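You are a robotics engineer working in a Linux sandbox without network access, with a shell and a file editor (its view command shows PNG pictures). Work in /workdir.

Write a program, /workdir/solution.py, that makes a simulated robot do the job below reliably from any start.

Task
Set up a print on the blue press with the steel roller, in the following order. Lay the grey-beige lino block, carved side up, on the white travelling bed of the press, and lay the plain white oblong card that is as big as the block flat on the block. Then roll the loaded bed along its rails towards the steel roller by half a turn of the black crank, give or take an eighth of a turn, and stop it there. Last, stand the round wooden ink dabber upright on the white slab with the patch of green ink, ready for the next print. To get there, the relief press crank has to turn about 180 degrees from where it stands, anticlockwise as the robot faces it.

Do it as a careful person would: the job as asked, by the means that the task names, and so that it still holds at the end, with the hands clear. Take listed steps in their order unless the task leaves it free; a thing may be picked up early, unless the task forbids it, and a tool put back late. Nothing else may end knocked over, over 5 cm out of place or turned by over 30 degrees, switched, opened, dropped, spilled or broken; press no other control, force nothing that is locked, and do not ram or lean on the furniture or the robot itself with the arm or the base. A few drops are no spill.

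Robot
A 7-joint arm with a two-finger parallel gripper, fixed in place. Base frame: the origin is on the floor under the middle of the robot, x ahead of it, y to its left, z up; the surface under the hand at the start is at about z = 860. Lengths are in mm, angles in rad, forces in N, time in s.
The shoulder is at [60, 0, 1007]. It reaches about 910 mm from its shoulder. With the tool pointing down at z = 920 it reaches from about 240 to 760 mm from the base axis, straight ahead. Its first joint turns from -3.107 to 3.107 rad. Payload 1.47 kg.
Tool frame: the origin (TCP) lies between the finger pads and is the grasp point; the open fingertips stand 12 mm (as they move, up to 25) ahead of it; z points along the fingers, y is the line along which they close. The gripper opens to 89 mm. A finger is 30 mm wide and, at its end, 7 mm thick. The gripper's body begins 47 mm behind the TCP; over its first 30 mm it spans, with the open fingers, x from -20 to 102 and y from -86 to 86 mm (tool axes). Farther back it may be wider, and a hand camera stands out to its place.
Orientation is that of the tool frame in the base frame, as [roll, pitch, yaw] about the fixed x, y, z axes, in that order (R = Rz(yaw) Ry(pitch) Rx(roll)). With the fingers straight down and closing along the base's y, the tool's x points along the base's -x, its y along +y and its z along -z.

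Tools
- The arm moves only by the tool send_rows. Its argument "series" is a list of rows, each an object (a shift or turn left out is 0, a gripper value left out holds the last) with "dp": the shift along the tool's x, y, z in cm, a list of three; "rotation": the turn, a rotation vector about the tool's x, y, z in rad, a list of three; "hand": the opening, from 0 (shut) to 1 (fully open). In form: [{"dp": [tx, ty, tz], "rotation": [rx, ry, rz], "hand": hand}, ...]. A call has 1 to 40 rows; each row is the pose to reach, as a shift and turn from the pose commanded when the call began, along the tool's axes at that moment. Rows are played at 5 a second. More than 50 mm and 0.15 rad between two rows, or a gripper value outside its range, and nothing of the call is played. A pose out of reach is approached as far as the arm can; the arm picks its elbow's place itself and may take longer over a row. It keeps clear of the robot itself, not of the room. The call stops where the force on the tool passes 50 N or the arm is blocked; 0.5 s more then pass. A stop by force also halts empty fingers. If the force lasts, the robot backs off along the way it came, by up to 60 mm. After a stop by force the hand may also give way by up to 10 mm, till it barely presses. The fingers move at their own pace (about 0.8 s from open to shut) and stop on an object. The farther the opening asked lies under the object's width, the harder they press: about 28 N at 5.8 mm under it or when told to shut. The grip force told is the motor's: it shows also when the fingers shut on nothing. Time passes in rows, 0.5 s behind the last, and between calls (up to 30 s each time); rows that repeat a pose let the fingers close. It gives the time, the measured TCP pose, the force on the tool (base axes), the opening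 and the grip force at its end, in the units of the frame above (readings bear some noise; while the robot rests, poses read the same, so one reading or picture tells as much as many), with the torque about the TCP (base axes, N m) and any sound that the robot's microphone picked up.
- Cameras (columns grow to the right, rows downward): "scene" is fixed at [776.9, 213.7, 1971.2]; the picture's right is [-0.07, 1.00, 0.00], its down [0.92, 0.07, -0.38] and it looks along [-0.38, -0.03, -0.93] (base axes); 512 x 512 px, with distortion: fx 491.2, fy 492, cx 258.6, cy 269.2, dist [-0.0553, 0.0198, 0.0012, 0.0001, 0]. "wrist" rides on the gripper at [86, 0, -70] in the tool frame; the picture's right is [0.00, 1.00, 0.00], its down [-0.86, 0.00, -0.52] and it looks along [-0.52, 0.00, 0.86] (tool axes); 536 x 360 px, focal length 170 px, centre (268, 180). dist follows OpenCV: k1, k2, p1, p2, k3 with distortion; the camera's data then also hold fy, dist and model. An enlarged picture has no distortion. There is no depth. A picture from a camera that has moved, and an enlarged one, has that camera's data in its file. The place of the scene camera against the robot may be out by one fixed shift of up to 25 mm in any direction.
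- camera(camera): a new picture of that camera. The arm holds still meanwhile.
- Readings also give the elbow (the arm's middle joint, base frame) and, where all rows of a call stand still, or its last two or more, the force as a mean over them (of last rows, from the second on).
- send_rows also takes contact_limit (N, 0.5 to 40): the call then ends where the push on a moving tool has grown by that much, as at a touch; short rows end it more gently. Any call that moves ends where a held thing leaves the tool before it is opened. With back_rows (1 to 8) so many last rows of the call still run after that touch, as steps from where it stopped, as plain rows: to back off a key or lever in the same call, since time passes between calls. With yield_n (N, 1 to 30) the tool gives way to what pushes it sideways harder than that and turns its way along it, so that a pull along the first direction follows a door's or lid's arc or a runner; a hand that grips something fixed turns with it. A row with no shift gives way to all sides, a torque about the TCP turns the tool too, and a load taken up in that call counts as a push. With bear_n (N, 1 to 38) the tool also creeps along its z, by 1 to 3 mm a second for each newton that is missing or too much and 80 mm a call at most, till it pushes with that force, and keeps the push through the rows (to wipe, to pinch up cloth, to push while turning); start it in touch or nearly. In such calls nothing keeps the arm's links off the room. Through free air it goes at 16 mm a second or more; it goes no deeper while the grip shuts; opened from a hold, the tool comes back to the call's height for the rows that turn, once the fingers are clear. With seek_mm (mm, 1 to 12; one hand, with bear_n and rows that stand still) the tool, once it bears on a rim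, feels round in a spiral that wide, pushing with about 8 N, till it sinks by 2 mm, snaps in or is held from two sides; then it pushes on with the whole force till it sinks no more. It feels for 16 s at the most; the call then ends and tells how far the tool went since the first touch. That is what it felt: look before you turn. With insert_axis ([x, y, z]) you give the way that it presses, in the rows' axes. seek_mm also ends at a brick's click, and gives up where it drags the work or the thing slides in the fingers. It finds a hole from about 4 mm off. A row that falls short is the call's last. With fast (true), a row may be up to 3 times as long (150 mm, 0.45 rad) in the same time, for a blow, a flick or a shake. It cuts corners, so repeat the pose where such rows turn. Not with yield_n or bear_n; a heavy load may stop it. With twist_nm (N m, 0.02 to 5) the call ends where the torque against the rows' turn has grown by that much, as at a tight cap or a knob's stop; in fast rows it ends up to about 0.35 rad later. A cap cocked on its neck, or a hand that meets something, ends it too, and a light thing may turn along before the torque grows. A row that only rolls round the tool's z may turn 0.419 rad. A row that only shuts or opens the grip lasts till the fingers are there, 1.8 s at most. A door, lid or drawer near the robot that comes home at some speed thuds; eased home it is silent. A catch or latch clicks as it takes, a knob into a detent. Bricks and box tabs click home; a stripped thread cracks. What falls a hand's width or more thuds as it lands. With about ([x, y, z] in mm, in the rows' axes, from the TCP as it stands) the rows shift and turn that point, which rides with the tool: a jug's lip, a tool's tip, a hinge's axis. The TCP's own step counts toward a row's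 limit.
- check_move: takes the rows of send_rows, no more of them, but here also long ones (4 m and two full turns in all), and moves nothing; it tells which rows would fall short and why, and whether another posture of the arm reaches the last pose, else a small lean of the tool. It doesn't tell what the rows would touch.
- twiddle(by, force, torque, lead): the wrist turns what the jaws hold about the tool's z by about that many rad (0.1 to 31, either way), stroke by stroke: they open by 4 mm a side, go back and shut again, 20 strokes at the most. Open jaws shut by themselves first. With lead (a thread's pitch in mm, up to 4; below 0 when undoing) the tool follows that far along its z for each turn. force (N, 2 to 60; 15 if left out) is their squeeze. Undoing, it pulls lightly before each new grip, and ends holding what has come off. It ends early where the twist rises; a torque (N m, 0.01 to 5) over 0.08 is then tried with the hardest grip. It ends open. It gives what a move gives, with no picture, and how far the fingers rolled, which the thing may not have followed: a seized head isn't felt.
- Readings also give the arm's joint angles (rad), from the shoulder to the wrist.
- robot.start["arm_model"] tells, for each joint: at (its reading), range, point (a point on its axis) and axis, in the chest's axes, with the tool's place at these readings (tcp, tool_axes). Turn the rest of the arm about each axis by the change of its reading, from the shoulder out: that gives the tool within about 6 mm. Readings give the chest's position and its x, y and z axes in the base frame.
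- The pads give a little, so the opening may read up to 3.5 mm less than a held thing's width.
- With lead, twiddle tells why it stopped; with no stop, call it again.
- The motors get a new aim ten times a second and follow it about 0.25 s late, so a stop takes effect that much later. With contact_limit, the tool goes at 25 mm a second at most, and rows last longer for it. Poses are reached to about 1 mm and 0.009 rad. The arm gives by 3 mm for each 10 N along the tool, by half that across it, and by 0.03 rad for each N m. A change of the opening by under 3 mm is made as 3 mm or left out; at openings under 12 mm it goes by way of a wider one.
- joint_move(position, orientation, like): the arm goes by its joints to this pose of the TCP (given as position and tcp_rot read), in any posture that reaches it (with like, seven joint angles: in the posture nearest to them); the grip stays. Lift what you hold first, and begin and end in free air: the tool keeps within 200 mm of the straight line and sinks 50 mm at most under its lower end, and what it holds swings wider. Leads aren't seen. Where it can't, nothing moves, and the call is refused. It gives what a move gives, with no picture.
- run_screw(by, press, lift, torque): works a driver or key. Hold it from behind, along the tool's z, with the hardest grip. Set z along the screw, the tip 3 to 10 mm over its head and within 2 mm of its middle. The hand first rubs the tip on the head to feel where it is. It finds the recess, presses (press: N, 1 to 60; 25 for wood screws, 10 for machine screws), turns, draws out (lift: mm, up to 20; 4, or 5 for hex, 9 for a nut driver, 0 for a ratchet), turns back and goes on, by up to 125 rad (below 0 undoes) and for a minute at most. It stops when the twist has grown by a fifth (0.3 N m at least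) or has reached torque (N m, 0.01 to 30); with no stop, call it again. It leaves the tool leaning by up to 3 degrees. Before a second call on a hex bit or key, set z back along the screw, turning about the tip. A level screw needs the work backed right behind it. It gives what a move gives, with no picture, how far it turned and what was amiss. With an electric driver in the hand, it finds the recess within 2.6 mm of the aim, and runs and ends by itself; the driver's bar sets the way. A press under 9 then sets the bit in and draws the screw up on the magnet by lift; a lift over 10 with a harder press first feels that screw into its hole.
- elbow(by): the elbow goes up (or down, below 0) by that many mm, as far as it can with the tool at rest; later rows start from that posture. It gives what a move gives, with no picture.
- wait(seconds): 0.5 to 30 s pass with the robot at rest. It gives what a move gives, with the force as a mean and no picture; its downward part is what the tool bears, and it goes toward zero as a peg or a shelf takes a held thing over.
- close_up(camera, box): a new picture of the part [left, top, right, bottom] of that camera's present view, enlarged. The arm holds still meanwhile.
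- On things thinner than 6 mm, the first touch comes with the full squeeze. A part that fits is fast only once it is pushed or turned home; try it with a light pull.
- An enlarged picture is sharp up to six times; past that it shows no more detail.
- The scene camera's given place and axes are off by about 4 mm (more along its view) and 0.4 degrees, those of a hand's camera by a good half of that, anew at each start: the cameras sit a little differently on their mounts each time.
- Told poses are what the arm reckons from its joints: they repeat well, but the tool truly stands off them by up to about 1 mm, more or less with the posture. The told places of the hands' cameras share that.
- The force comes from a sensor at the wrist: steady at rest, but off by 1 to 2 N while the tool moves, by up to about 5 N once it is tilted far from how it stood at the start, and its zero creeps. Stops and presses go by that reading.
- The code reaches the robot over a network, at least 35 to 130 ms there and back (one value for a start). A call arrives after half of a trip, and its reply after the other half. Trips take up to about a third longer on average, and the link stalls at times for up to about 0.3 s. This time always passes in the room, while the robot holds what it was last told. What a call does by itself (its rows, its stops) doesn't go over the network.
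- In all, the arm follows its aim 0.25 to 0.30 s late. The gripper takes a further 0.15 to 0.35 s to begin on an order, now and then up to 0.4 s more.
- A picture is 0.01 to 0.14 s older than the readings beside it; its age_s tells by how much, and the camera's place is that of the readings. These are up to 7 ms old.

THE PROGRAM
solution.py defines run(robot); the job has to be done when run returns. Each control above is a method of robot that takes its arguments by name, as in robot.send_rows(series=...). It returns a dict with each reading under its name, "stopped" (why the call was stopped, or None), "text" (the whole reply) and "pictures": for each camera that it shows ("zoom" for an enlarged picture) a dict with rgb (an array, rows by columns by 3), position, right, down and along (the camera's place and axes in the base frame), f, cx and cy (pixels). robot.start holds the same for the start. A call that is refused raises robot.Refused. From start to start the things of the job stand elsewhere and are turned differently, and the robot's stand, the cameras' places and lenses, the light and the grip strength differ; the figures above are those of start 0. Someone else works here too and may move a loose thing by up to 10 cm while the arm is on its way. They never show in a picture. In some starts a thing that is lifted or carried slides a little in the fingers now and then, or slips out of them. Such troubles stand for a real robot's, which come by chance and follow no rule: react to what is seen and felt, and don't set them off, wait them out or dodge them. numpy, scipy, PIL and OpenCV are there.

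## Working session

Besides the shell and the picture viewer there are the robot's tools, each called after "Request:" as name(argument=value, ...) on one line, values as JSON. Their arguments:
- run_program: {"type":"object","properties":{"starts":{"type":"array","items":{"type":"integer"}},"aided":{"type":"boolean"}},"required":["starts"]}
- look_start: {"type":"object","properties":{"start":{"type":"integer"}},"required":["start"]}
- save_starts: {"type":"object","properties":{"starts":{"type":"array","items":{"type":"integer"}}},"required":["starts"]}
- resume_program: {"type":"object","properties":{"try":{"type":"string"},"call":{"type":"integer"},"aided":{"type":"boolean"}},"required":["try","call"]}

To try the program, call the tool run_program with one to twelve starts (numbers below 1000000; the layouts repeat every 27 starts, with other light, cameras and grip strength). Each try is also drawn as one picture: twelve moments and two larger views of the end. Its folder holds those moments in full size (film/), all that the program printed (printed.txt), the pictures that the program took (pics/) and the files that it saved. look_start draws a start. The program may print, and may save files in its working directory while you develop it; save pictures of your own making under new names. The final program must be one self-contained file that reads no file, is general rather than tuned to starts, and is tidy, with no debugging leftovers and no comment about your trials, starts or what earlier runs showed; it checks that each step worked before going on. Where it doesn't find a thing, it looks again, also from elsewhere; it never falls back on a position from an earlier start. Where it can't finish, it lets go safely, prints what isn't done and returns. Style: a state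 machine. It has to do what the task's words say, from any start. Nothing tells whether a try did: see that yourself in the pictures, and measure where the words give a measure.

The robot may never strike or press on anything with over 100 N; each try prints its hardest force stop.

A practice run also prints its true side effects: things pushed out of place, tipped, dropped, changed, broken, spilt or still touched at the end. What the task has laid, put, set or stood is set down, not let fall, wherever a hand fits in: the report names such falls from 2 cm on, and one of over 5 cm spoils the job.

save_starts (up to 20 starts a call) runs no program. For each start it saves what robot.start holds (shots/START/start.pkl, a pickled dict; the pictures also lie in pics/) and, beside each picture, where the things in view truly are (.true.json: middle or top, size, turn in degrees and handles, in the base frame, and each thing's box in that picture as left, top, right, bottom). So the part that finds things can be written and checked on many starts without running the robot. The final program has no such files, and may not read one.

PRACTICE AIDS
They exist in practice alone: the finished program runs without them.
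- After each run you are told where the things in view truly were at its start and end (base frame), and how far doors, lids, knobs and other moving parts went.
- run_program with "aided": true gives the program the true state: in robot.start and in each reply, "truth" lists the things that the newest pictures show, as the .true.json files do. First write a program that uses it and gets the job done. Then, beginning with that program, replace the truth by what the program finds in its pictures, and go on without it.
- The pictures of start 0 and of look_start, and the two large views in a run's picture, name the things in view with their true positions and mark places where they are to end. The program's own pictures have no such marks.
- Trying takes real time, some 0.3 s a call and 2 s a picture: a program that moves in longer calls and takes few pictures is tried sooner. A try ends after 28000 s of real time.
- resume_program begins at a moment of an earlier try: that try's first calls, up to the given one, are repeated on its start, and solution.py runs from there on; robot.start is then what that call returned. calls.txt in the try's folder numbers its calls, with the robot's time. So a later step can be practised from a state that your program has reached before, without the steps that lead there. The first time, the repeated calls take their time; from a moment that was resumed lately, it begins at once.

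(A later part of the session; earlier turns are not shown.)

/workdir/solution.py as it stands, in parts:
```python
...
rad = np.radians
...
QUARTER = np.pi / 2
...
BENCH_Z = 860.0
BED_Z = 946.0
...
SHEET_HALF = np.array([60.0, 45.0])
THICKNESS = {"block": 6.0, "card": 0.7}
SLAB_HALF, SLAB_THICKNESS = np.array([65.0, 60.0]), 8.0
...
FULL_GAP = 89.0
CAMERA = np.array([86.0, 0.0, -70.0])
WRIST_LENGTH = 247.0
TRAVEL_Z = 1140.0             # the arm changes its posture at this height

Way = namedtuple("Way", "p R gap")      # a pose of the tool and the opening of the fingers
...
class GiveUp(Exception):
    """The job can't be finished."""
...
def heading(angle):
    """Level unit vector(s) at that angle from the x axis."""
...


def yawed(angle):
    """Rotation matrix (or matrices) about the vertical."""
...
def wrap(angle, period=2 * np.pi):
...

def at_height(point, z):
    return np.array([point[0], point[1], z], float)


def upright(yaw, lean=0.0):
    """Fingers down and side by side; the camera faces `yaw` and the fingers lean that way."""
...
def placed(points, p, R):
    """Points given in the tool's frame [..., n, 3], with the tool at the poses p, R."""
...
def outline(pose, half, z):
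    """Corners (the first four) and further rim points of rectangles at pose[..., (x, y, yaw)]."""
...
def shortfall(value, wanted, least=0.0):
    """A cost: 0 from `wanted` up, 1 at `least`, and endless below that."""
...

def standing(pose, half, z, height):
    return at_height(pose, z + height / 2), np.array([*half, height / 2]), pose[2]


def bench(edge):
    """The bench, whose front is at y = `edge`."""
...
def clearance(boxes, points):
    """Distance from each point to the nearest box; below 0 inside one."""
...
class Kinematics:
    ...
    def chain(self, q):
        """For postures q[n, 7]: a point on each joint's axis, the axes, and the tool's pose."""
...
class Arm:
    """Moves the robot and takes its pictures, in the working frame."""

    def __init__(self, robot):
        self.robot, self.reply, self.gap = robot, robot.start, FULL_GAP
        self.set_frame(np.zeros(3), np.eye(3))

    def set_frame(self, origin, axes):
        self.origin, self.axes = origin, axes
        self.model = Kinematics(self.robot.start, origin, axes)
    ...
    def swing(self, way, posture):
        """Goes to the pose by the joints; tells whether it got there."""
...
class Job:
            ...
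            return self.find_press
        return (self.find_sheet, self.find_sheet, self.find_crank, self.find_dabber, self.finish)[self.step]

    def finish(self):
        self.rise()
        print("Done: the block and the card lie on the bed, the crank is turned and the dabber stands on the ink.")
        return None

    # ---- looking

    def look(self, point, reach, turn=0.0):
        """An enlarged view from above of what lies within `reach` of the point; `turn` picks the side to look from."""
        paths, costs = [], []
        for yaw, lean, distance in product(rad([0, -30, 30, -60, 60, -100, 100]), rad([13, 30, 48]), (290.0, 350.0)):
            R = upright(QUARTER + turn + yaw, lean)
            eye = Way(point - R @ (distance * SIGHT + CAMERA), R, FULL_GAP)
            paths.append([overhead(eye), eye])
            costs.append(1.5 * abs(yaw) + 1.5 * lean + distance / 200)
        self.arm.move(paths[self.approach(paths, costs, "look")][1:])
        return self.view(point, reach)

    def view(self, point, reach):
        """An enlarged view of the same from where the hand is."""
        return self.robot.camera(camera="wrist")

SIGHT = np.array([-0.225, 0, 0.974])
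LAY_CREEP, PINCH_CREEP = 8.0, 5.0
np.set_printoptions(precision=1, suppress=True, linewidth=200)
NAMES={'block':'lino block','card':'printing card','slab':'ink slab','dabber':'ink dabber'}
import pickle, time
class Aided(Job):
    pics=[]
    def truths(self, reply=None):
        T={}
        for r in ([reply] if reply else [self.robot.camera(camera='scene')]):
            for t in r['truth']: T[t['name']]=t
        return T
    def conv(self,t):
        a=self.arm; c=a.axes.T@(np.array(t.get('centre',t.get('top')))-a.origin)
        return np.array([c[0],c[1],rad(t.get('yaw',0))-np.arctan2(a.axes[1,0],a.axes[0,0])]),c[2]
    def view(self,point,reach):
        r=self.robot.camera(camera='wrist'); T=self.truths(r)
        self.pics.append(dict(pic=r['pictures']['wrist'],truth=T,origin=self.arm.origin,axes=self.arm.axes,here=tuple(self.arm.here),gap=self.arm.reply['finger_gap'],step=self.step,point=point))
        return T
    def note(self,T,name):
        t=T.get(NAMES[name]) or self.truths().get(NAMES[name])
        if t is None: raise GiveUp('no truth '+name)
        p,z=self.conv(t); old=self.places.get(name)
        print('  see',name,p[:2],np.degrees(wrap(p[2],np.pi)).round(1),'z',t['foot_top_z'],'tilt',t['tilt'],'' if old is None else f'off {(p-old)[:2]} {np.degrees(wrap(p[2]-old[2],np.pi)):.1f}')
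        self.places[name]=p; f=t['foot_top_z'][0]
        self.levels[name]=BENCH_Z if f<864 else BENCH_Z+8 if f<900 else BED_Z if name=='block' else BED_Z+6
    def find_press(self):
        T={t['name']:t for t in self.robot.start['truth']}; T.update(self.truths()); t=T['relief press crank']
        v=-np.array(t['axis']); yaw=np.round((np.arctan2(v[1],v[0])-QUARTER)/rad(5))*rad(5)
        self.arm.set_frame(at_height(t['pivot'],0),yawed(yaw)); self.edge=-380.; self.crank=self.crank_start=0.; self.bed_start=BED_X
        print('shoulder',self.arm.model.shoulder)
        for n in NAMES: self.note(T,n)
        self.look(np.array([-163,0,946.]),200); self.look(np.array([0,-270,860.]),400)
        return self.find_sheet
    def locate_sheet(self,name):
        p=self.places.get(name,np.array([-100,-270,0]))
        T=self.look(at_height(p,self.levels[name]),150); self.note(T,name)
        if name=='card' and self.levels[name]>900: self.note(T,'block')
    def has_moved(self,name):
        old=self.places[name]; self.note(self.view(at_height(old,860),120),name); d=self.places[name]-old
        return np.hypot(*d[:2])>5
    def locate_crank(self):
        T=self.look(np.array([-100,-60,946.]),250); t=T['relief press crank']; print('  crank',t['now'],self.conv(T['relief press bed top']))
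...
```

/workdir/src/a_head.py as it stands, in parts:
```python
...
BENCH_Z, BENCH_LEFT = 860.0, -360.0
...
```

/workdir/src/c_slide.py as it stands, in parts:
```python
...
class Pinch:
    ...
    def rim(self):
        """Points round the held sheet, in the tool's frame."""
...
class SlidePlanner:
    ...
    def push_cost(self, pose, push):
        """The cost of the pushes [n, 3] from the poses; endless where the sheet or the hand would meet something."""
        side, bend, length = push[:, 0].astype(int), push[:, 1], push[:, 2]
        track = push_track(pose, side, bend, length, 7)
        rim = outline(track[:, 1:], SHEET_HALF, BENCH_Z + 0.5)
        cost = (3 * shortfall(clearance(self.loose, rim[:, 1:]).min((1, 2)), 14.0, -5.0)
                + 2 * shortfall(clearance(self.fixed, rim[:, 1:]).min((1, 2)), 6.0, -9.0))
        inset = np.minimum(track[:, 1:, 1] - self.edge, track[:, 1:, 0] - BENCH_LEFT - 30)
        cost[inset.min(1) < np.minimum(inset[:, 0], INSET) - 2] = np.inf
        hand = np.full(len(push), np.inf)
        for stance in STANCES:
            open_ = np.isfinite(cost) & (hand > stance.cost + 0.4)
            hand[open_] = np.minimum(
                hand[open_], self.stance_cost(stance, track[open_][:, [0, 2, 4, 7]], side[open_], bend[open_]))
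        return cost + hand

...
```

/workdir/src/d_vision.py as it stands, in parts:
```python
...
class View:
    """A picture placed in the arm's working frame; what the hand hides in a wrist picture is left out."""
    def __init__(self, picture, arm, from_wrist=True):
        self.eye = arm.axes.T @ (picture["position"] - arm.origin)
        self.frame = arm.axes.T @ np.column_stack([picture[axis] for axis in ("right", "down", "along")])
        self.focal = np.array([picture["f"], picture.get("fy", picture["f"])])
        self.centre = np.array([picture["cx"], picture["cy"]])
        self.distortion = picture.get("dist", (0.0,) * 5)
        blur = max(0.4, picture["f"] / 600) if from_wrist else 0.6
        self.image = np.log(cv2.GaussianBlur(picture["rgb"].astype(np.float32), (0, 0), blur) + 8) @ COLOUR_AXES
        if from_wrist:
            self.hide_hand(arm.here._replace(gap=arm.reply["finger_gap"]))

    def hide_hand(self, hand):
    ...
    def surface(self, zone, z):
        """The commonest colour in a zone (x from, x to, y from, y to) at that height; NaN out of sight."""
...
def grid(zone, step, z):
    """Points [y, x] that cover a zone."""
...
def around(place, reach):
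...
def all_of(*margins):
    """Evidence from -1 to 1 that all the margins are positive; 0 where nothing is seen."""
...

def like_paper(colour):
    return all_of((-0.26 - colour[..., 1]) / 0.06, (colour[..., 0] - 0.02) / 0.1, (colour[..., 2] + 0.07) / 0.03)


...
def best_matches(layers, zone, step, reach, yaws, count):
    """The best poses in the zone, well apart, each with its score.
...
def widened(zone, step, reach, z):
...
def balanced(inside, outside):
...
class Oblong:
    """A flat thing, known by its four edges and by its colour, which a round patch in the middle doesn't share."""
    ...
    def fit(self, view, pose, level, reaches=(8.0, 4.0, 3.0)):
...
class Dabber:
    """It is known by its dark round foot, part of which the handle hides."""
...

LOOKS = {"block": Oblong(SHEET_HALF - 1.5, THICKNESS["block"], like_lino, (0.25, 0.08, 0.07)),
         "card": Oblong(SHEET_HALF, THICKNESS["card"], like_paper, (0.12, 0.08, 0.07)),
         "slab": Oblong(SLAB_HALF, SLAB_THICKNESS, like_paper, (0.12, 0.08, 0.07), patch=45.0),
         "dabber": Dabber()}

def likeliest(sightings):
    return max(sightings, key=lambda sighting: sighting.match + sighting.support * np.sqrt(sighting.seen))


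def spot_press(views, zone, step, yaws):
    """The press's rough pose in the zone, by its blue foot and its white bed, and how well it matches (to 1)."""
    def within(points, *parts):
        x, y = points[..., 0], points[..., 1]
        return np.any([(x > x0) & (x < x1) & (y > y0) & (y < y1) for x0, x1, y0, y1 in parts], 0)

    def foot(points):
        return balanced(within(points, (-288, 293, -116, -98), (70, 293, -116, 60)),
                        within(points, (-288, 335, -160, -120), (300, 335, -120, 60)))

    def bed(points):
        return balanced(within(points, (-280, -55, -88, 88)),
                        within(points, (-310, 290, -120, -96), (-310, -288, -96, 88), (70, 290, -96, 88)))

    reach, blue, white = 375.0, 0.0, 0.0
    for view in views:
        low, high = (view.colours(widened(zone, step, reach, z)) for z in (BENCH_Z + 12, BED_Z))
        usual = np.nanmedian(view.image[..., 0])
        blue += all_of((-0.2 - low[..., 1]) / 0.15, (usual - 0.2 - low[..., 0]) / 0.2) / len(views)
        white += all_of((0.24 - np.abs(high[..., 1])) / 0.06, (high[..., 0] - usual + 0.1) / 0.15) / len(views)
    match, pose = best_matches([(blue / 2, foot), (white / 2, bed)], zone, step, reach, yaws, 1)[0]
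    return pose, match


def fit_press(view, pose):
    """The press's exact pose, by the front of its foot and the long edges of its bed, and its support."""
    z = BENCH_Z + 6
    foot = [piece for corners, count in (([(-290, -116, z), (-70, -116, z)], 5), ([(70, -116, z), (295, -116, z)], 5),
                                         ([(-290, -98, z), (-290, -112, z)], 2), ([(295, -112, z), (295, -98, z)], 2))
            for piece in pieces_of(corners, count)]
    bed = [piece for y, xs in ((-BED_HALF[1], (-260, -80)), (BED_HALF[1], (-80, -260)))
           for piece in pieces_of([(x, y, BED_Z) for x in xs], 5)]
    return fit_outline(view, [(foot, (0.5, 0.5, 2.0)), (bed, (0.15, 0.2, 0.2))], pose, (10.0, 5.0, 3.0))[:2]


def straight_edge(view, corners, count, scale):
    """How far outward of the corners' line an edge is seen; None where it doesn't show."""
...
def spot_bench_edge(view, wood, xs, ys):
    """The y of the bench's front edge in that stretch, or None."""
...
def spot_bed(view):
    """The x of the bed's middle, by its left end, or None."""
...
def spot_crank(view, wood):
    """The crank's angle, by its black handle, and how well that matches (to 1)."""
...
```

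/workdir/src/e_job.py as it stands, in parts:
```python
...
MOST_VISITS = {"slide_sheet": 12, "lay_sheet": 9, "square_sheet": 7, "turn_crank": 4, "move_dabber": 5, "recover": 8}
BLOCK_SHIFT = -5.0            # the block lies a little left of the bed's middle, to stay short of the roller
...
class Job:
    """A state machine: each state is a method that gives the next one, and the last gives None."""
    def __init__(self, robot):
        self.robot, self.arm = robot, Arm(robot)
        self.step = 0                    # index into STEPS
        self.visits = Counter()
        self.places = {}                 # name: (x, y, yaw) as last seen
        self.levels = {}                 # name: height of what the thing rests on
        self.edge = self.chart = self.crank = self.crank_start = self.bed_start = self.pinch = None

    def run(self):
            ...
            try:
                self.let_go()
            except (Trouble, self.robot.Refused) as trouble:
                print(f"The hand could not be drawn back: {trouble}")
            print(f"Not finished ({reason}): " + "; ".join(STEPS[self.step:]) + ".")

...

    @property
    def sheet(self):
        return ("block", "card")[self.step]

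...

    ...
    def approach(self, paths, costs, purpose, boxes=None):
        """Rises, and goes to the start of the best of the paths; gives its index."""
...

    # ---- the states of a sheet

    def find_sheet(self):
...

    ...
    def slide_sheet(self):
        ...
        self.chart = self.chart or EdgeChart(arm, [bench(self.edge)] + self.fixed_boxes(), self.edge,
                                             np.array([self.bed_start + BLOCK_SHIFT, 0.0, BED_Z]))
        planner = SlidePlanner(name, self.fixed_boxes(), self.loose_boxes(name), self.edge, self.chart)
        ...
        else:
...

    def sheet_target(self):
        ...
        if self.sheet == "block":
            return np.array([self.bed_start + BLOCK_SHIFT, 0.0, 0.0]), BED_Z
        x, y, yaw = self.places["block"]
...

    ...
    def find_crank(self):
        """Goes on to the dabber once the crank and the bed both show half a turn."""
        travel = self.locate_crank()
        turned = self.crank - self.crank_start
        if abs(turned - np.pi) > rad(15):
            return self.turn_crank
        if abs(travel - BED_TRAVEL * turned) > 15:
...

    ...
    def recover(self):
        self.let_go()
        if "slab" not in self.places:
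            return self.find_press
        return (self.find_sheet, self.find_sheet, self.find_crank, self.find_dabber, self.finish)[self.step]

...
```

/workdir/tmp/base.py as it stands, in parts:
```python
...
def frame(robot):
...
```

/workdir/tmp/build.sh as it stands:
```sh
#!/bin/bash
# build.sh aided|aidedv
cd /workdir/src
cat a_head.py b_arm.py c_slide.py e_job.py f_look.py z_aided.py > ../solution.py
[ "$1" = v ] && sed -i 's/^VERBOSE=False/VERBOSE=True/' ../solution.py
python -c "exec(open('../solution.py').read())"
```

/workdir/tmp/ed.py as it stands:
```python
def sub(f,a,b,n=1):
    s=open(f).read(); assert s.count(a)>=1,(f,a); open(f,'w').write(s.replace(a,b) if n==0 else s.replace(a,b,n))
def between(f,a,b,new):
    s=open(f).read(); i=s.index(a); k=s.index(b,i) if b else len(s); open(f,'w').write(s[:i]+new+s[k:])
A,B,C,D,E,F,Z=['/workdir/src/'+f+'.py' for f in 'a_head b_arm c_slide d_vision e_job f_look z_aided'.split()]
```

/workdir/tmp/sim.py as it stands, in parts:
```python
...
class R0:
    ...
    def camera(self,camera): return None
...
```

```bash
cd /workdir; python - <<'EOF'
exec(open('/workdir/tmp/ed.py').read())
sub(A,"CAMERA = np.array([86.0, 0.0, -70.0])\n","CAMERA = np.array([86.0, 0.0, -70.0])\nSIGHT = np.array([-0.225, 0.0, 0.974])       # a line of sight from the camera that clears the fingers well\n")
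sub(A,'''def standing(pose, half, z, height):
    return at_height(pose, z + height / 2), np.array([*half, height / 2]), pose[2]
''','''def standing(pose, half, z, height):
    """The box round a thing that rests at the height z; it reaches well down into what bears the thing."""
    return at_height(pose, z + height / 2 - 50), np.array([*half, height / 2 + 50]), pose[2]
''')
sub(B,"        self.robot, self.reply, self.gap = robot, robot.start, FULL_GAP\n","        self.robot, self.reply, self.gap = robot, robot.start, FULL_GAP\n        self.camera_error = np.zeros(3)        # how far the hand's camera sits off its told place, in the tool's frame\n")
sub(B,'''    @property
    def here(self):''','''    def move_frame(self, pose):
        self.set_frame(self.origin + self.axes @ at_height(pose, 0), self.axes @ yawed(pose[2]))

    @property
    def here(self):''')
sub(B,"Moves the robot and takes its pictures, in the working frame.","Moves the robot, in the working frame.")
sub(D,"        if from_wrist:\n","        if from_wrist:\n            self.eye += arm.here.R @ arm.camera_error\n")
# planner: true overlap depths, and a way out of an overlap
sub(C,'''        rim = outline(track[:, 1:], SHEET_HALF, BENCH_Z + 0.5)
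        cost = (3 * shortfall(clearance(self.loose, rim[:, 1:]).min((1, 2)), 14.0, -5.0)
                + 2 * shortfall(clearance(self.fixed, rim[:, 1:]).min((1, 2)), 6.0, -9.0))
''','''        rim, cost = outline(track[:, 1:], SHEET_HALF, BENCH_Z - 25), np.zeros(len(push))
        for boxes, weight, wanted, least in ((self.loose, 3, 14.0, -3.0), (self.fixed, 2, 6.0, -7.0)):
            room = clearance(boxes, rim).min(2)
            on_the_way = room[:, 1:].min(1) - np.minimum(room[:, 0], 0)      # an overlap at the start may be left
            cost += weight * shortfall(np.minimum(on_the_way, room[:, -1]), wanted, least)
''')
between(D,"LOOKS = {","def likeliest",'''LOOKS = {"slab": Oblong(SLAB_HALF, SLAB_THICKNESS, like_paper, (0.12, 0.08, 0.07), patch=45.0),
         "block": Oblong(SHEET_HALF - 1.5, THICKNESS["block"], like_lino, (0.25, 0.08, 0.07)),
         "card": Oblong(SHEET_HALF, THICKNESS["card"], like_paper, (0.12, 0.08, 0.07)),
         "dabber": Dabber()}
BLOCK_ON_BED = Oblong(SHEET_HALF - 1.5, THICKNESS["block"], like_lino_on_white, (0.15, 0.08, 0.1))
CARD_ON_BLOCK = Oblong(SHEET_HALF, THICKNESS["card"], None, (0.05, 0.08, 0.1))


''')
sub(D,"def like_paper(",'''def like_lino_on_white(colour):
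    return all_of((colour[..., 1] - 0.1) / 0.04, (-0.2 - colour[..., 0]) / 0.1, (colour[..., 0] + 1.3) / 0.2)


def like_paper(''')
between(D,"def likeliest","def spot_press",'''def likeliest(sightings):
    """The best of the sightings that are good enough, or None."""
    good = [one for one in sightings if one.match > 0.35 and one.support > 0.6 and one.seen > 0.6
            and one.match + one.support > 1.2]
    return max(good, key=lambda one: one.match + one.support * np.sqrt(one.seen), default=None)


def spot_stack(view, near, white):
    """The poses of the card and of the block under it, near a pose on the bed; None if no card shows there."""
    def card_rim(points):
        out = (np.abs(points[..., :2]) - SHEET_HALF).max(-1)
        return balanced((out < 0) & (out > -6), (out > 0) & (out < 4))

    step, reach, level = 1.5, 85.0, BED_Z + THICKNESS["block"]
    zone, yaws = around(near, 48), near[2] + rad(np.arange(-30, 31, 2))
    colours = view.colours(widened(zone, step, reach, level)) - white
    paper = np.nan_to_num(np.clip(colours[..., 0] / 0.25, -1, 0.3) - np.clip(colours[..., 1] / 0.15, 0, 1))
    card, support, _ = CARD_ON_BLOCK.fit(view, best_matches([(paper, card_rim)], zone, step, reach, yaws, 1)[0][1],
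                                         level, (4.0, 3.0))
    points = widened(zone, step, reach, level)
    out = (np.abs((points - at_height(card, level)) @ yawed(card[2]))[..., :2] - SHEET_HALF).max(-1)
    lino = like_lino_on_white(colours)
    if support < 0.55 or (lino[out < -3] > 0).mean() > 0.15:
        return None

    def block_top(points):
        return (np.abs(points[..., :2]) <= SHEET_HALF).all(-1)

    bare = np.where(out > 0, lino, 0.01)
    return card, best_matches([(bare, block_top)], zone, step, reach, card[2] + rad(np.arange(-30, 31)), 1)[0][1]


def carving_depth(view, pose, level):
    """How strongly the lightness varies over the middle of the block."""
    points = placed(grid((-42, 42, -26, 26), 1.0, THICKNESS["block"]), at_height(pose, level), yawed(pose[2]))
    light = view.colours(points)[..., 0]
    return np.nanstd(cv2.GaussianBlur(light, (0, 0), 1.5) - cv2.GaussianBlur(light, (0, 0), 8))


''')

open(F,'w').write('''    # ---- looking

    def look(self, point, turn=0.0, distance=290.0):
        """A view of the point from above; `turn` picks the way that the camera faces."""
        paths, costs = [], []
        for yaw, lean, extra in product(rad([0, -30, 30, -60, 60, -100, 100]), rad([13, 30, 48]), (0.0, 60.0)):
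            R = upright(QUARTER + turn + yaw, lean)
            paths.append([Way(point - R @ ((distance + extra) * SIGHT + CAMERA), R, FULL_GAP)])
            costs.append(1.5 * abs(yaw) + 1.5 * lean + extra / 200)
        self.approach(paths, costs, "look")
        return self.view()

    def view(self):
        return View(self.robot.camera(camera="wrist")["pictures"]["wrist"], self.arm)

    def close_view(self, view, point, reach):
        """An enlarged picture of what lies within `reach` of the point in the view just taken."""
        pixels = view.pixels(point + reach * heading(np.arange(8) * np.pi / 4))
        corners = np.clip([pixels.min(0), pixels.max(0)], 0, view.image.shape[1::-1])
        reply = self.robot.close_up(camera="wrist", box=corners.round().astype(int).ravel().tolist())
        return View(reply["pictures"]["zoom"], self.arm)

    def wood(self, view):
        return view.surface((BENCH_LEFT + 10, 430, -350, -125), BENCH_Z)

    def sight(self, view, name):
        """The best sighting of the thing on the bench, or None."""
        zone = (BENCH_LEFT + 12, 435, self.edge - 20, -40)
        sightings = LOOKS[name].sightings(view, zone, BENCH_Z, self.wood(view))
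        if name != "slab" and "slab" in self.places:
            sightings = [one for one in sightings if apart(one.pose, self.places["slab"]) > 60]
        return likeliest(sightings)

    def notice(self, view):
        """Notes the things that the view shows on the bench and that belong there still; gives their names."""
        names = set()
        for name in LOOKS:
            sighting = self.levels.get(name, BENCH_Z) == BENCH_Z and self.sight(view, name)
            if sighting and apart(sighting.pose, view.eye) < 1.3 * (view.eye[2] - BENCH_Z):
                self.places[name], self.levels[name] = sighting.pose, BENCH_Z
                names.add(name)
        return names

    def locate_on_bench(self, name):
        """Looks at the thing from close by, and searches the bench if it has gone. Tells whether it was found."""
        aside = (30, -70, 0) if name == "dabber" else 0          # from right above, its handle hides its foot
        others = [(np.array([x, -260.0, BENCH_Z]), turn) for turn in (0.0, 0.9) for x in (30, -220, 260)]
        self.levels[name] = BENCH_Z
        for _ in range(len(others) + 3):
            aimed = self.places.pop(name, None)
            if aimed is not None:
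                view = self.look(at_height(aimed, BENCH_Z) + aside)
            elif others:
                view = self.look(*others.pop(0), distance=350.0)
            else:
                break
            if name in self.notice(view) and aimed is not None and apart(aimed, self.places[name]) < 70:
                self.measure_edge(view, self.places[name][0])
                return True
        return False

    def measure_edge(self, view, x):
        """Corrects the bench's edge near x, if the camera stood over the bench."""
        xs = max(x - 200, BENCH_LEFT + 15), x + 200
        edge = spot_bench_edge(view, self.wood(view), xs, (self.edge - 25, self.edge + 25))
        if edge is not None and view.eye[1] > edge and abs(edge - self.edge) < 6:
            self.edge = edge

    def locate_on_bed(self, name):
        """Looks for the block on the bed, or for the card on the block. Tells whether it is there."""
        middle = np.array([self.bed_x, 0.0, BED_Z])
        for turn in (0.0, 0.8):
            view = self.close_view(self.look(middle - (0, 25, 0), turn), middle, 135.0)
            white = np.nanmax([view.surface((self.bed_x - 112, self.bed_x + 20, y, y + 18), BED_Z)
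                               for y in (-84, 66)], 0)
            if name == "card":
                stack = spot_stack(view, self.places["block"], white)
                if stack:
                    self.places["card"], self.places["block"] = stack
                    self.levels["card"] = BED_Z + THICKNESS["block"]
                    return True
            else:
                sighting = likeliest(BLOCK_ON_BED.sightings(view, around(middle, 105), BED_Z, white))
                if sighting:
                    self.places["block"], self.levels["block"] = sighting.pose, BED_Z
                    return True
        return False

    def locate_sheet(self, name):
        searches = [self.locate_on_bench, self.locate_on_bed]
        if self.levels.get(name, BENCH_Z) > BENCH_Z:
            searches.reverse()
        if not any(search(name) for search in searches):
            raise GiveUp(f"the {name} is nowhere to be seen")

    def has_moved(self, name):
        """A last glance from where the hand is: whether the thing seems to have left its place."""
        view, pose, level = self.view(), self.places[name], self.levels[name]
        if name == "dabber":
            found, _, support, seen = max(LOOKS[name].sightings(view, around(pose, 6), level, self.wood(view)),
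                                          key=lambda one: one.match)
        else:
            found, support, seen = LOOKS[name].fit(view, pose, level)
        doubted = self.doubts.get(name)
        if seen < 0.3 or (support > 0.5 and apart(found, pose) < 6) or (doubted is not None and apart(doubted, pose) < 4):
            return False
        self.doubts[name] = pose
        return True

    def locate_crank(self):
        """Notes where the crank and the bed stand."""
        for x, turn in ((-40, 0.0), (30, 0.6), (-80, -0.6)):
            view = self.look(np.array([x, -140.0, BED_Z]), turn, 330.0)
            (angle, match), bed_x = spot_crank(view, self.wood(view)), spot_bed(view)
            if match > 0.45 and bed_x is not None:
                self.crank, self.bed_x = angle, bed_x
                return
        raise GiveUp("the crank and the bed can't be made out")

    def locate_dabber(self):
        """Notes where the slab and the dabber stand."""
        if not self.locate_on_bench("slab"):
            raise GiveUp("the slab is nowhere to be seen")
        if self.visits[self.step, "move_dabber"]:
            slab, level = at_height(self.places["slab"], BENCH_Z + SLAB_THICKNESS), BENCH_Z + SLAB_THICKNESS
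            view = self.look(slab + (-50, -60, 0))
            sighting = likeliest(LOOKS["dabber"].sightings(view, around(slab, 50), level, self.wood(view)))
            if sighting:
                self.places["dabber"], self.levels["dabber"] = sighting.pose, level
                return
        if not self.locate_on_bench("dabber"):
            raise GiveUp("the dabber is not seen standing anywhere")


def run(robot):
    Job(robot).run()
''')
sub(A,"def at_height(",'''def apart(a, b):
    """The level distance between two places."""
    return np.hypot(a[0] - b[0], a[1] - b[1])


def at_height(''')
sub(E,"        self.edge = self.chart = self.crank = self.crank_start = self.bed_start = self.pinch = None\n",
'''        self.doubts = {}                 # name: the pose at which it last seemed to have moved
        self.edge = -450.0               # y of the bench's front; until it is seen, as near as it could be
        self.crank = self.crank_start = self.bed_x = self.bed_start = self.chart = self.pinch = None
''')
sub(E,"    # ---- the states of a sheet\n",'''    # ---- the states that take stock

    def find_press(self):
        """Finds the press roughly, from afar, and makes its frame the working one."""
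        arm = self.arm
        for turn in (-0.7, -0.7, 0.0):
            views = [View(self.robot.camera(camera="scene")["pictures"]["scene"], arm, from_wrist=False), self.view()]
            pose, match = spot_press(views, around(arm.model.shoulder, 1000), 12.0, rad(np.arange(0, 360, 5)))
            if match > 0.4:
                arm.move_frame(pose)
                return self.check_camera
            posture = arm.posture + turn * np.eye(7)[0]
            _, _, tcp, tool = arm.model.chain(posture[None])
            arm.swing(Way(tcp[0], tool[0], arm.gap), posture)
        raise GiveUp("the press is nowhere to be seen")

    def check_camera(self):
        """Views one thing from three sides, to learn how far the hand's camera sits off its told place."""
        self.notice(self.look(np.array([30.0, -250.0, BENCH_Z]), distance=400.0))
        across = np.column_stack([(0, 1, 0), np.cross((0, 1, 0), SIGHT)])
        for name in [name for name in ("card", "block", "slab") if name in self.places]:
            rows, seen = [], []
            for turn in rad([-95, 0, 95]):
                view = self.look(at_height(self.places[name], BENCH_Z), turn)
                pose, support, _ = LOOKS[name].fit(view, self.places[name], BENCH_Z, (12.0, 6.0, 3.0))
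                if support > 0.7:
                    ray = at_height(pose, BENCH_Z) - view.eye
                    shift = self.arm.here.R @ across
                    rows += list(np.hstack([np.eye(2), (np.outer(ray, shift[2]) / ray[2] - shift)[:2]]))
                    seen += list(pose[:2])
            if len(seen) == 6:
                rows, seen = np.vstack([rows, 0.15 * np.eye(4)[2:]]), np.append(seen, (0, 0))
                answer = np.linalg.lstsq(rows, seen, rcond=None)[0]
                if np.abs(rows @ answer - seen).max() < 2:
                    self.arm.camera_error += across @ answer[2:]
                    break
        self.places.clear()
        return self.measure_press

    def measure_press(self):
        """Sets the working frame exactly, and notes how the crank and the bed stand at the start."""
        for x, turn in ((0, 0.0), (-40, 0.5), (40, -0.5)):
            view = self.look(np.array([x, -150.0, BED_Z]), turn, 330.0)
            pose, support = fit_press(view, spot_press([view], around((0, 0), 60), 3.0, rad(np.arange(-8, 9)))[0])
            if support > 0.65:
                self.arm.move_frame(pose)
                self.locate_crank()
                self.crank_start, self.bed_start = self.crank, self.bed_x
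                return self.survey_bench
        raise GiveUp("the press can't be made out")

    def survey_bench(self):
        """Finds the bench's edge and all that lies on the bench."""
        for x, turn in ((30, 0.0), (-100, 0.6), (150, -0.6)):
            view = self.look(np.array([x, -250.0, BENCH_Z]), turn, 400.0)
            edge = spot_bench_edge(view, self.wood(view), (BENCH_LEFT + 30, 400), (-480, -260))
            if edge is not None:
                break
        else:
            raise GiveUp("the bench's edge can't be made out")
        self.edge = edge
        self.notice(view)
        for name in LOOKS:
            if name not in self.places and not self.locate_on_bench(name):
                raise GiveUp(f"the {name} is nowhere to be seen")
        return self.find_sheet

    # ---- the states of a sheet
''')
sub(E,"np.array([self.bed_start + BLOCK_SHIFT, 0.0, 0.0]), BED_Z","np.array([self.bed_x + BLOCK_SHIFT, 0.0, 0.0]), BED_Z")
sub(E,"np.array([self.bed_start + BLOCK_SHIFT, 0.0, BED_Z]))","np.array([self.bed_x + BLOCK_SHIFT, 0.0, BED_Z]))")
sub(E,'''        travel = self.locate_crank()
        turned = self.crank - self.crank_start
''','''        self.locate_crank()
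        turned, travel = wrap(self.crank - self.crank_start - QUARTER) + QUARTER, self.bed_x - self.bed_start
        self.crank = self.crank_start + turned
''')
sub(E,'''        if "slab" not in self.places:
            return self.find_press
''','''        if self.bed_start is None:
            return self.find_press
        if not self.step:
            return self.survey_bench
''')
open(Z,'w').write('''

np.set_printoptions(precision=1, suppress=True, linewidth=200)
NAMES={'block':'lino block','card':'printing card','slab':'ink slab','dabber':'ink dabber','bed':'relief press bed top'}
import pickle, time, sys, builtins
class Spy:
    def __init__(s,r): s.r=r; s.pics=[]; s.T={}; s.job=None
    def __getattr__(s,n):
        f=getattr(s.r,n)
        if n=='joint_move':
            def g(**k):
                try: return f(**k)
                except s.r.Refused as e: print('   refused',str(e)[:150]); raise
            return g
        if n not in('camera','close_up'): return f
        def g(**k):
            r=f(**k); T={t['name']:t for t in r.get('truth',[])}; s.T.update(T); a=s.job.arm
            fr=sys._getframe(1); calls=[]
            while fr and fr.f_code.co_name!='run': calls.append(fr.f_code.co_name); fr=fr.f_back
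            s.pics.append(dict(pic=list(r['pictures'].values())[0],truth=T,origin=a.origin,axes=a.axes,here=tuple(a.here),gap=a.reply['finger_gap'],step=s.job.step,calls=[c for c in calls if c!='g'],error=a.camera_error.copy(),places=dict(s.job.places),edge=s.job.edge))
            return r
        return g
def told(j,name):
    t=j.robot.T.get(NAMES[name]); p=j.places.get(name); a=j.arm
    s=f"{name} {'-' if p is None else np.r_[p[:2],np.degrees(wrap(p[2],np.pi))]} z{j.levels.get(name,0):.0f}"
    if t and p is not None:
        c=a.axes.T@(np.array(t['centre'])-a.origin); y=rad(t['yaw'])-np.arctan2(a.axes[1,0],a.axes[0,0])
        s+=f" err {np.r_[p[:2]-c[:2],np.degrees(wrap(p[2]-y,np.pi))*(name!='dabber')]} z{t['foot_top_z'][0]:.0f} t{t['tilt']}"
    return s
def frame_err(j):
    t=j.robot.T.get('relief press crank'); a=j.arm
    if not t: return ''
    v=a.axes.T@-np.array(t['axis']); return f"frame err {(a.axes.T@(np.array(t['pivot'])-a.origin))[:2]} {np.degrees(np.arctan2(-v[0],v[1])):.1f} true crank {t['now']}"
def trace(cls,name,fmt):
    f=getattr(cls,name)
    def g(self,*a,**k):
        r=f(self,*a,**k); s=fmt(self,a,k,r)
        if s: print(s)
        return r
    g.__name__=name; setattr(cls,name,g)
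trace(Arm,'try_move',lambda s,a,k,r: f"   move t={s.reply['time_s']:.0f} {s.here.p} err {s.here.p-a[0][-1].p} f {np.array(s.reply['ft_force'])} gap {s.reply['finger_gap']} {str(r)[:60]}" if r and 'changed' not in r or VERBOSE else '')
trace(Arm,'feel_down',lambda s,a,k,r: f"   feel {r} {s.here.p[2]-a[0]:.1f}")
trace(Arm,'swing',lambda s,a,k,r: f"   swing {r} q {s.posture} dq {s.posture-a[1]}" if not r or np.abs(s.posture-a[1]).max()>.35 else '')
trace(Arm,'grip',lambda s,a,k,r: f"   grip {a[0]:.0f} {s.reply['finger_gap']} {s.reply['finger_force']}")
trace(Arm,'approach',lambda s,a,k,r: f"   approach {r}/{len(a[1])} q {s.posture}" if len(a[1][0])>2 or r is None else '')
trace(Job,'locate_on_bench',lambda s,a,k,r: f"  bench {r} {told(s,a[0])} edge {s.edge:.1f}")
trace(Job,'locate_on_bed',lambda s,a,k,r: f"  bed {r} {told(s,a[0])} | {told(s,'block') if a[0]=='card' else ''}")
trace(Job,'has_moved',lambda s,a,k,r: f"  MOVED {told(s,a[0])}" if r else '')
trace(Job,'locate_dabber',lambda s,a,k,r: f"  {told(s,'dabber')}")
trace(Job,'locate_crank',lambda s,a,k,r: f"  crank {np.degrees(s.crank):.0f} bed {s.bed_x:.1f} {frame_err(s)}")
trace(Job,'check_camera',lambda s,a,k,r: f"  camera {s.arm.camera_error} {frame_err(s)} shoulder {s.arm.model.shoulder}")
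trace(Job,'survey_bench',lambda s,a,k,r: f"  edge {s.edge:.1f} "+' | '.join(told(s,n) for n in LOOKS))
for n in 'find_sheet slide_sheet lay_sheet check_sheet square_sheet find_crank turn_crank find_dabber move_dabber recover'.split():
    trace(Job,n,lambda s,a,k,r: f"-> {r.__name__} (step {s.step}, t={s.arm.reply['time_s']:.0f})" if r.__name__!='find_sheet' else '')
VERBOSE=False
LOG=open('log.txt','w')
def print(*a):
    builtins.print(*a,file=LOG,flush=True)
    if not str(a[0]).startswith(('  ','->')): builtins.print(str(a[0])[:110])
def run(robot):
    spy=Spy(robot); j=spy.job=Job(spy)
    try: j.run()
    finally: builtins.print(dict((k[1][:6]+str(k[0]),v) for k,v in j.visits.items() if k[1] in MOST_VISITS and v>1)); pickle.dump(spy.pics,open('views.pkl','wb'))
''')
EOF
sed -i 's/c_slide.py e_job.py/c_slide.py d_vision.py e_job.py/' tmp/build.sh; sed -i 's/^        self.edge = -450.0 .*/        self.edge = -420.0               # y of the front of the bench; provisional until it is seen/' src/e_job.py; (cd src; for f in a_head b_arm c_slide d_vision; do python - $f <<'EOF'
import sys; f=sys.argv[1]+'.py'; s=open(f).read().rstrip('\n')+'\n\n\n'; open(f,'w').write(s)
EOF
done); bash tmp/build.sh; rm -f log.txt src/log.txt; wc -l solution.py
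```

```text
1769 solution.py
```

Request:
run_program(starts=[1080,1085], aided=true)

```text
start 1080: the program ran to its end; ended at 355 s after 217 calls; force stops 0; side effects: none; picture: runs/018_start1080/film.png
truly, at the start (base frame, mm): lino block middle [487.0, 217.0, 863.0], turned 33.0 degrees; relief press bed top top [507.0, 511.0, 946.0], turned -45.0 degrees; printing card middle [325.0, 283.0, 860.0], turned -44.0 degrees; relief press crank middle [616.0, 390.0, 984.0], turned to 0.0 degrees (shut 0.0, open 667.0); ink dabber middle [414.0, 393.0, 907.0], turned -84.0 degrees; ink slab middle [682.0, -55.0, 864.0], turned 156.0 degrees
truly, at the end (base frame, mm): lino block middle [563.0, 456.0, 949.0], turned -46.0 degrees; relief press bed top top [565.0, 453.0, 946.0], turned -45.0 degrees; printing card middle [564.0, 452.0, 953.0], turned -48.0 degrees; relief press crank middle [616.0, 390.0, 976.0], turned to 168.7 degrees (shut 0.0, open 667.0); ink dabber middle [414.0, 393.0, 907.0], turned -84.0 degrees; ink slab middle [682.0, -55.0, 864.0], turned 156.0 degrees; relief press bed middle [565.0, 453.0, 940.0], slid to 82.4 (shut 0.0, open 326.0)
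truly, parts that move: relief press crank turns from 0 (shut) to 667 (open) degrees: 0 at the start, 0 to 168.7 on the way, 168.7 at the end; relief press bed slides from 0 (shut) to 326 (open) mm: 0 at the start, 0 to 82.4 on the way, 82.4 at the end; flower press platen slides from 0 (shut) to 33 (open) mm: 0 at the start, 0 to 0 on the way, 0 at the end; flower press screw turns from 0 (shut) to 1440 (open) degrees: 0 at the start, 0 to 0 on the way, 0 at the end; lino drawer slides from 0 (shut) to 416 (open) mm: 0 at the start, 0 to 0 on the way, 0 at the end; tenth drying rack leaf turns from 0 (shut) to 40 (open) degrees: -0 at the start, -0 to -0 on the way, -0 at the end; ninth drying rack leaf turns from 0 (shut) to 40 (open) degrees: -0 at the start, -0 to -0 on the way, -0 at the end; eighth drying rack leaf turns from 0 (shut) to 40 (open) degrees: -0 at the start, -0 to -0 on the way, -0 at the end
Not finished (the bed doesn't follow the crank): the crank is not turned by half a turn; the dabber does not s
{'slide_1': 2, 'square1': 4}

start 1085: the program ran to its end; ended at 308 s after 198 calls; force stops 0; side effects: lino block tipped; print paper on the floor; lino block was let fall 3 cm into its place; picture: runs/018_start1085/film.png
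truly, at the start (base frame, mm): lino block middle [514.0, -303.0, 863.0], turned -45.0 degrees; relief press bed top top [720.0, 3.0, 946.0], turned -90.0 degrees; printing card middle [430.0, -30.0, 860.0], turned -89.0 degrees; relief press crank middle [712.0, -160.0, 984.0], turned to 0.0 degrees (shut 0.0, open 667.0); ink dabber middle [574.0, 151.0, 907.0], turned -163.0 degrees; ink slab middle [476.0, -507.0, 864.0], turned -151.0 degrees
truly, at the end (base frame, mm): lino block middle [714.0, 142.0, 921.0], turned -60.0 degrees; relief press bed top top [720.0, 3.0, 946.0], turned -90.0 degrees; relief press crank middle [712.0, -160.0, 984.0], turned to 0.0 degrees (shut 0.0, open 667.0); ink dabber middle [574.0, 151.0, 907.0], turned -163.0 degrees; ink slab middle [476.0, -507.0, 864.0], turned -151.0 degrees; flower press screw middle [580.0, -690.0, 1033.0], turned to 0.0 degrees (shut 0.0, open 1440.0); cosmos blossom middle [420.0, -630.0, 862.0], turned 0.0 degrees; flower press platen middle [580.0, -690.0, 926.0], slid to 0.0 (shut 0.0, open 33.0); cosmos blossom middle [420.0, -700.0, 862.0], turned 0.0 degrees
truly, parts that move: relief press crank turns from 0 (shut) to 667 (open) degrees: 0 at the start, 0 to 0 on the way, 0 at the end; relief press bed slides from 0 (shut) to 326 (open) mm: 0 at the start, 0 to 0 on the way, 0 at the end; flower press screw turns from 0 (shut) to 1440 (open) degrees: 0 at the start, 0 to 0 on the way, 0 at the end; flower press platen slides from 0 (shut) to 33 (open) mm: 0 at the start, 0 to 0 on the way, 0 at the end; lino drawer slides from 0 (shut) to 416 (open) mm: 0 at the start, 0 to 0 on the way, 0 at the end; tenth drying rack leaf turns from 0 (shut) to 40 (open) degrees: -0 at the start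, -0 to -0 on the way, -0 at the end; ninth drying rack leaf turns from 0 (shut) to 40 (open) degrees: -0 at the start, -0 to -0 on the way, -0 at the end; eighth drying rack leaf turns from 0 (shut) to 40 (open) degrees: -0 at the start, -0 to -0 on the way, -0 at the end
The hand could not be drawn back: the arm fell short
Not finished (the card is nowhere to be seen): the card is not laid on the block; the crank is not turned by h
{'slide_1': 2, 'square1': 2}
```

```bash
cd /workdir; wc -l src/* solution.py; cat tmp/build.sh; ls runs; ls runs/018_start1080 runs/018_start1085
```

```text
   259 src/a_head.py
   238 src/b_arm.py
   261 src/c_slide.py
   381 src/d_vision.py
   431 src/e_job.py
   136 src/f_look.py
    63 src/z_aided.py
  1769 solution.py
  3538 total
#!/bin/bash
# build.sh aided|aidedv
cd /workdir/src
cat a_head.py b_arm.py c_slide.py d_vision.py e_job.py f_look.py z_aided.py > ../solution.py
[ "$1" = v ] && sed -i 's/^VERBOSE=False/VERBOSE=True/' ../solution.py
python -c "exec(open('../solution.py').read())"
003_start19
004_start4
005_start4
006_start4
007_start4
008_start1
009_start19
010_start23
011_start23
012_start2
013_start1
014_start4
015_start4
016_start1
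017_start27
017_start29
017_start32
017_start40
017_start45
017_start46
017_start52
017_start53
018_start1080
018_start1085
runs/018_start1080:
calls.txt
film
film.png
log.txt
pics
printed.txt
solution.py
views.pkl

runs/018_start1085:
calls.txt
film
film.png
log.txt
pics
printed.txt
solution.py
views.pkl
```

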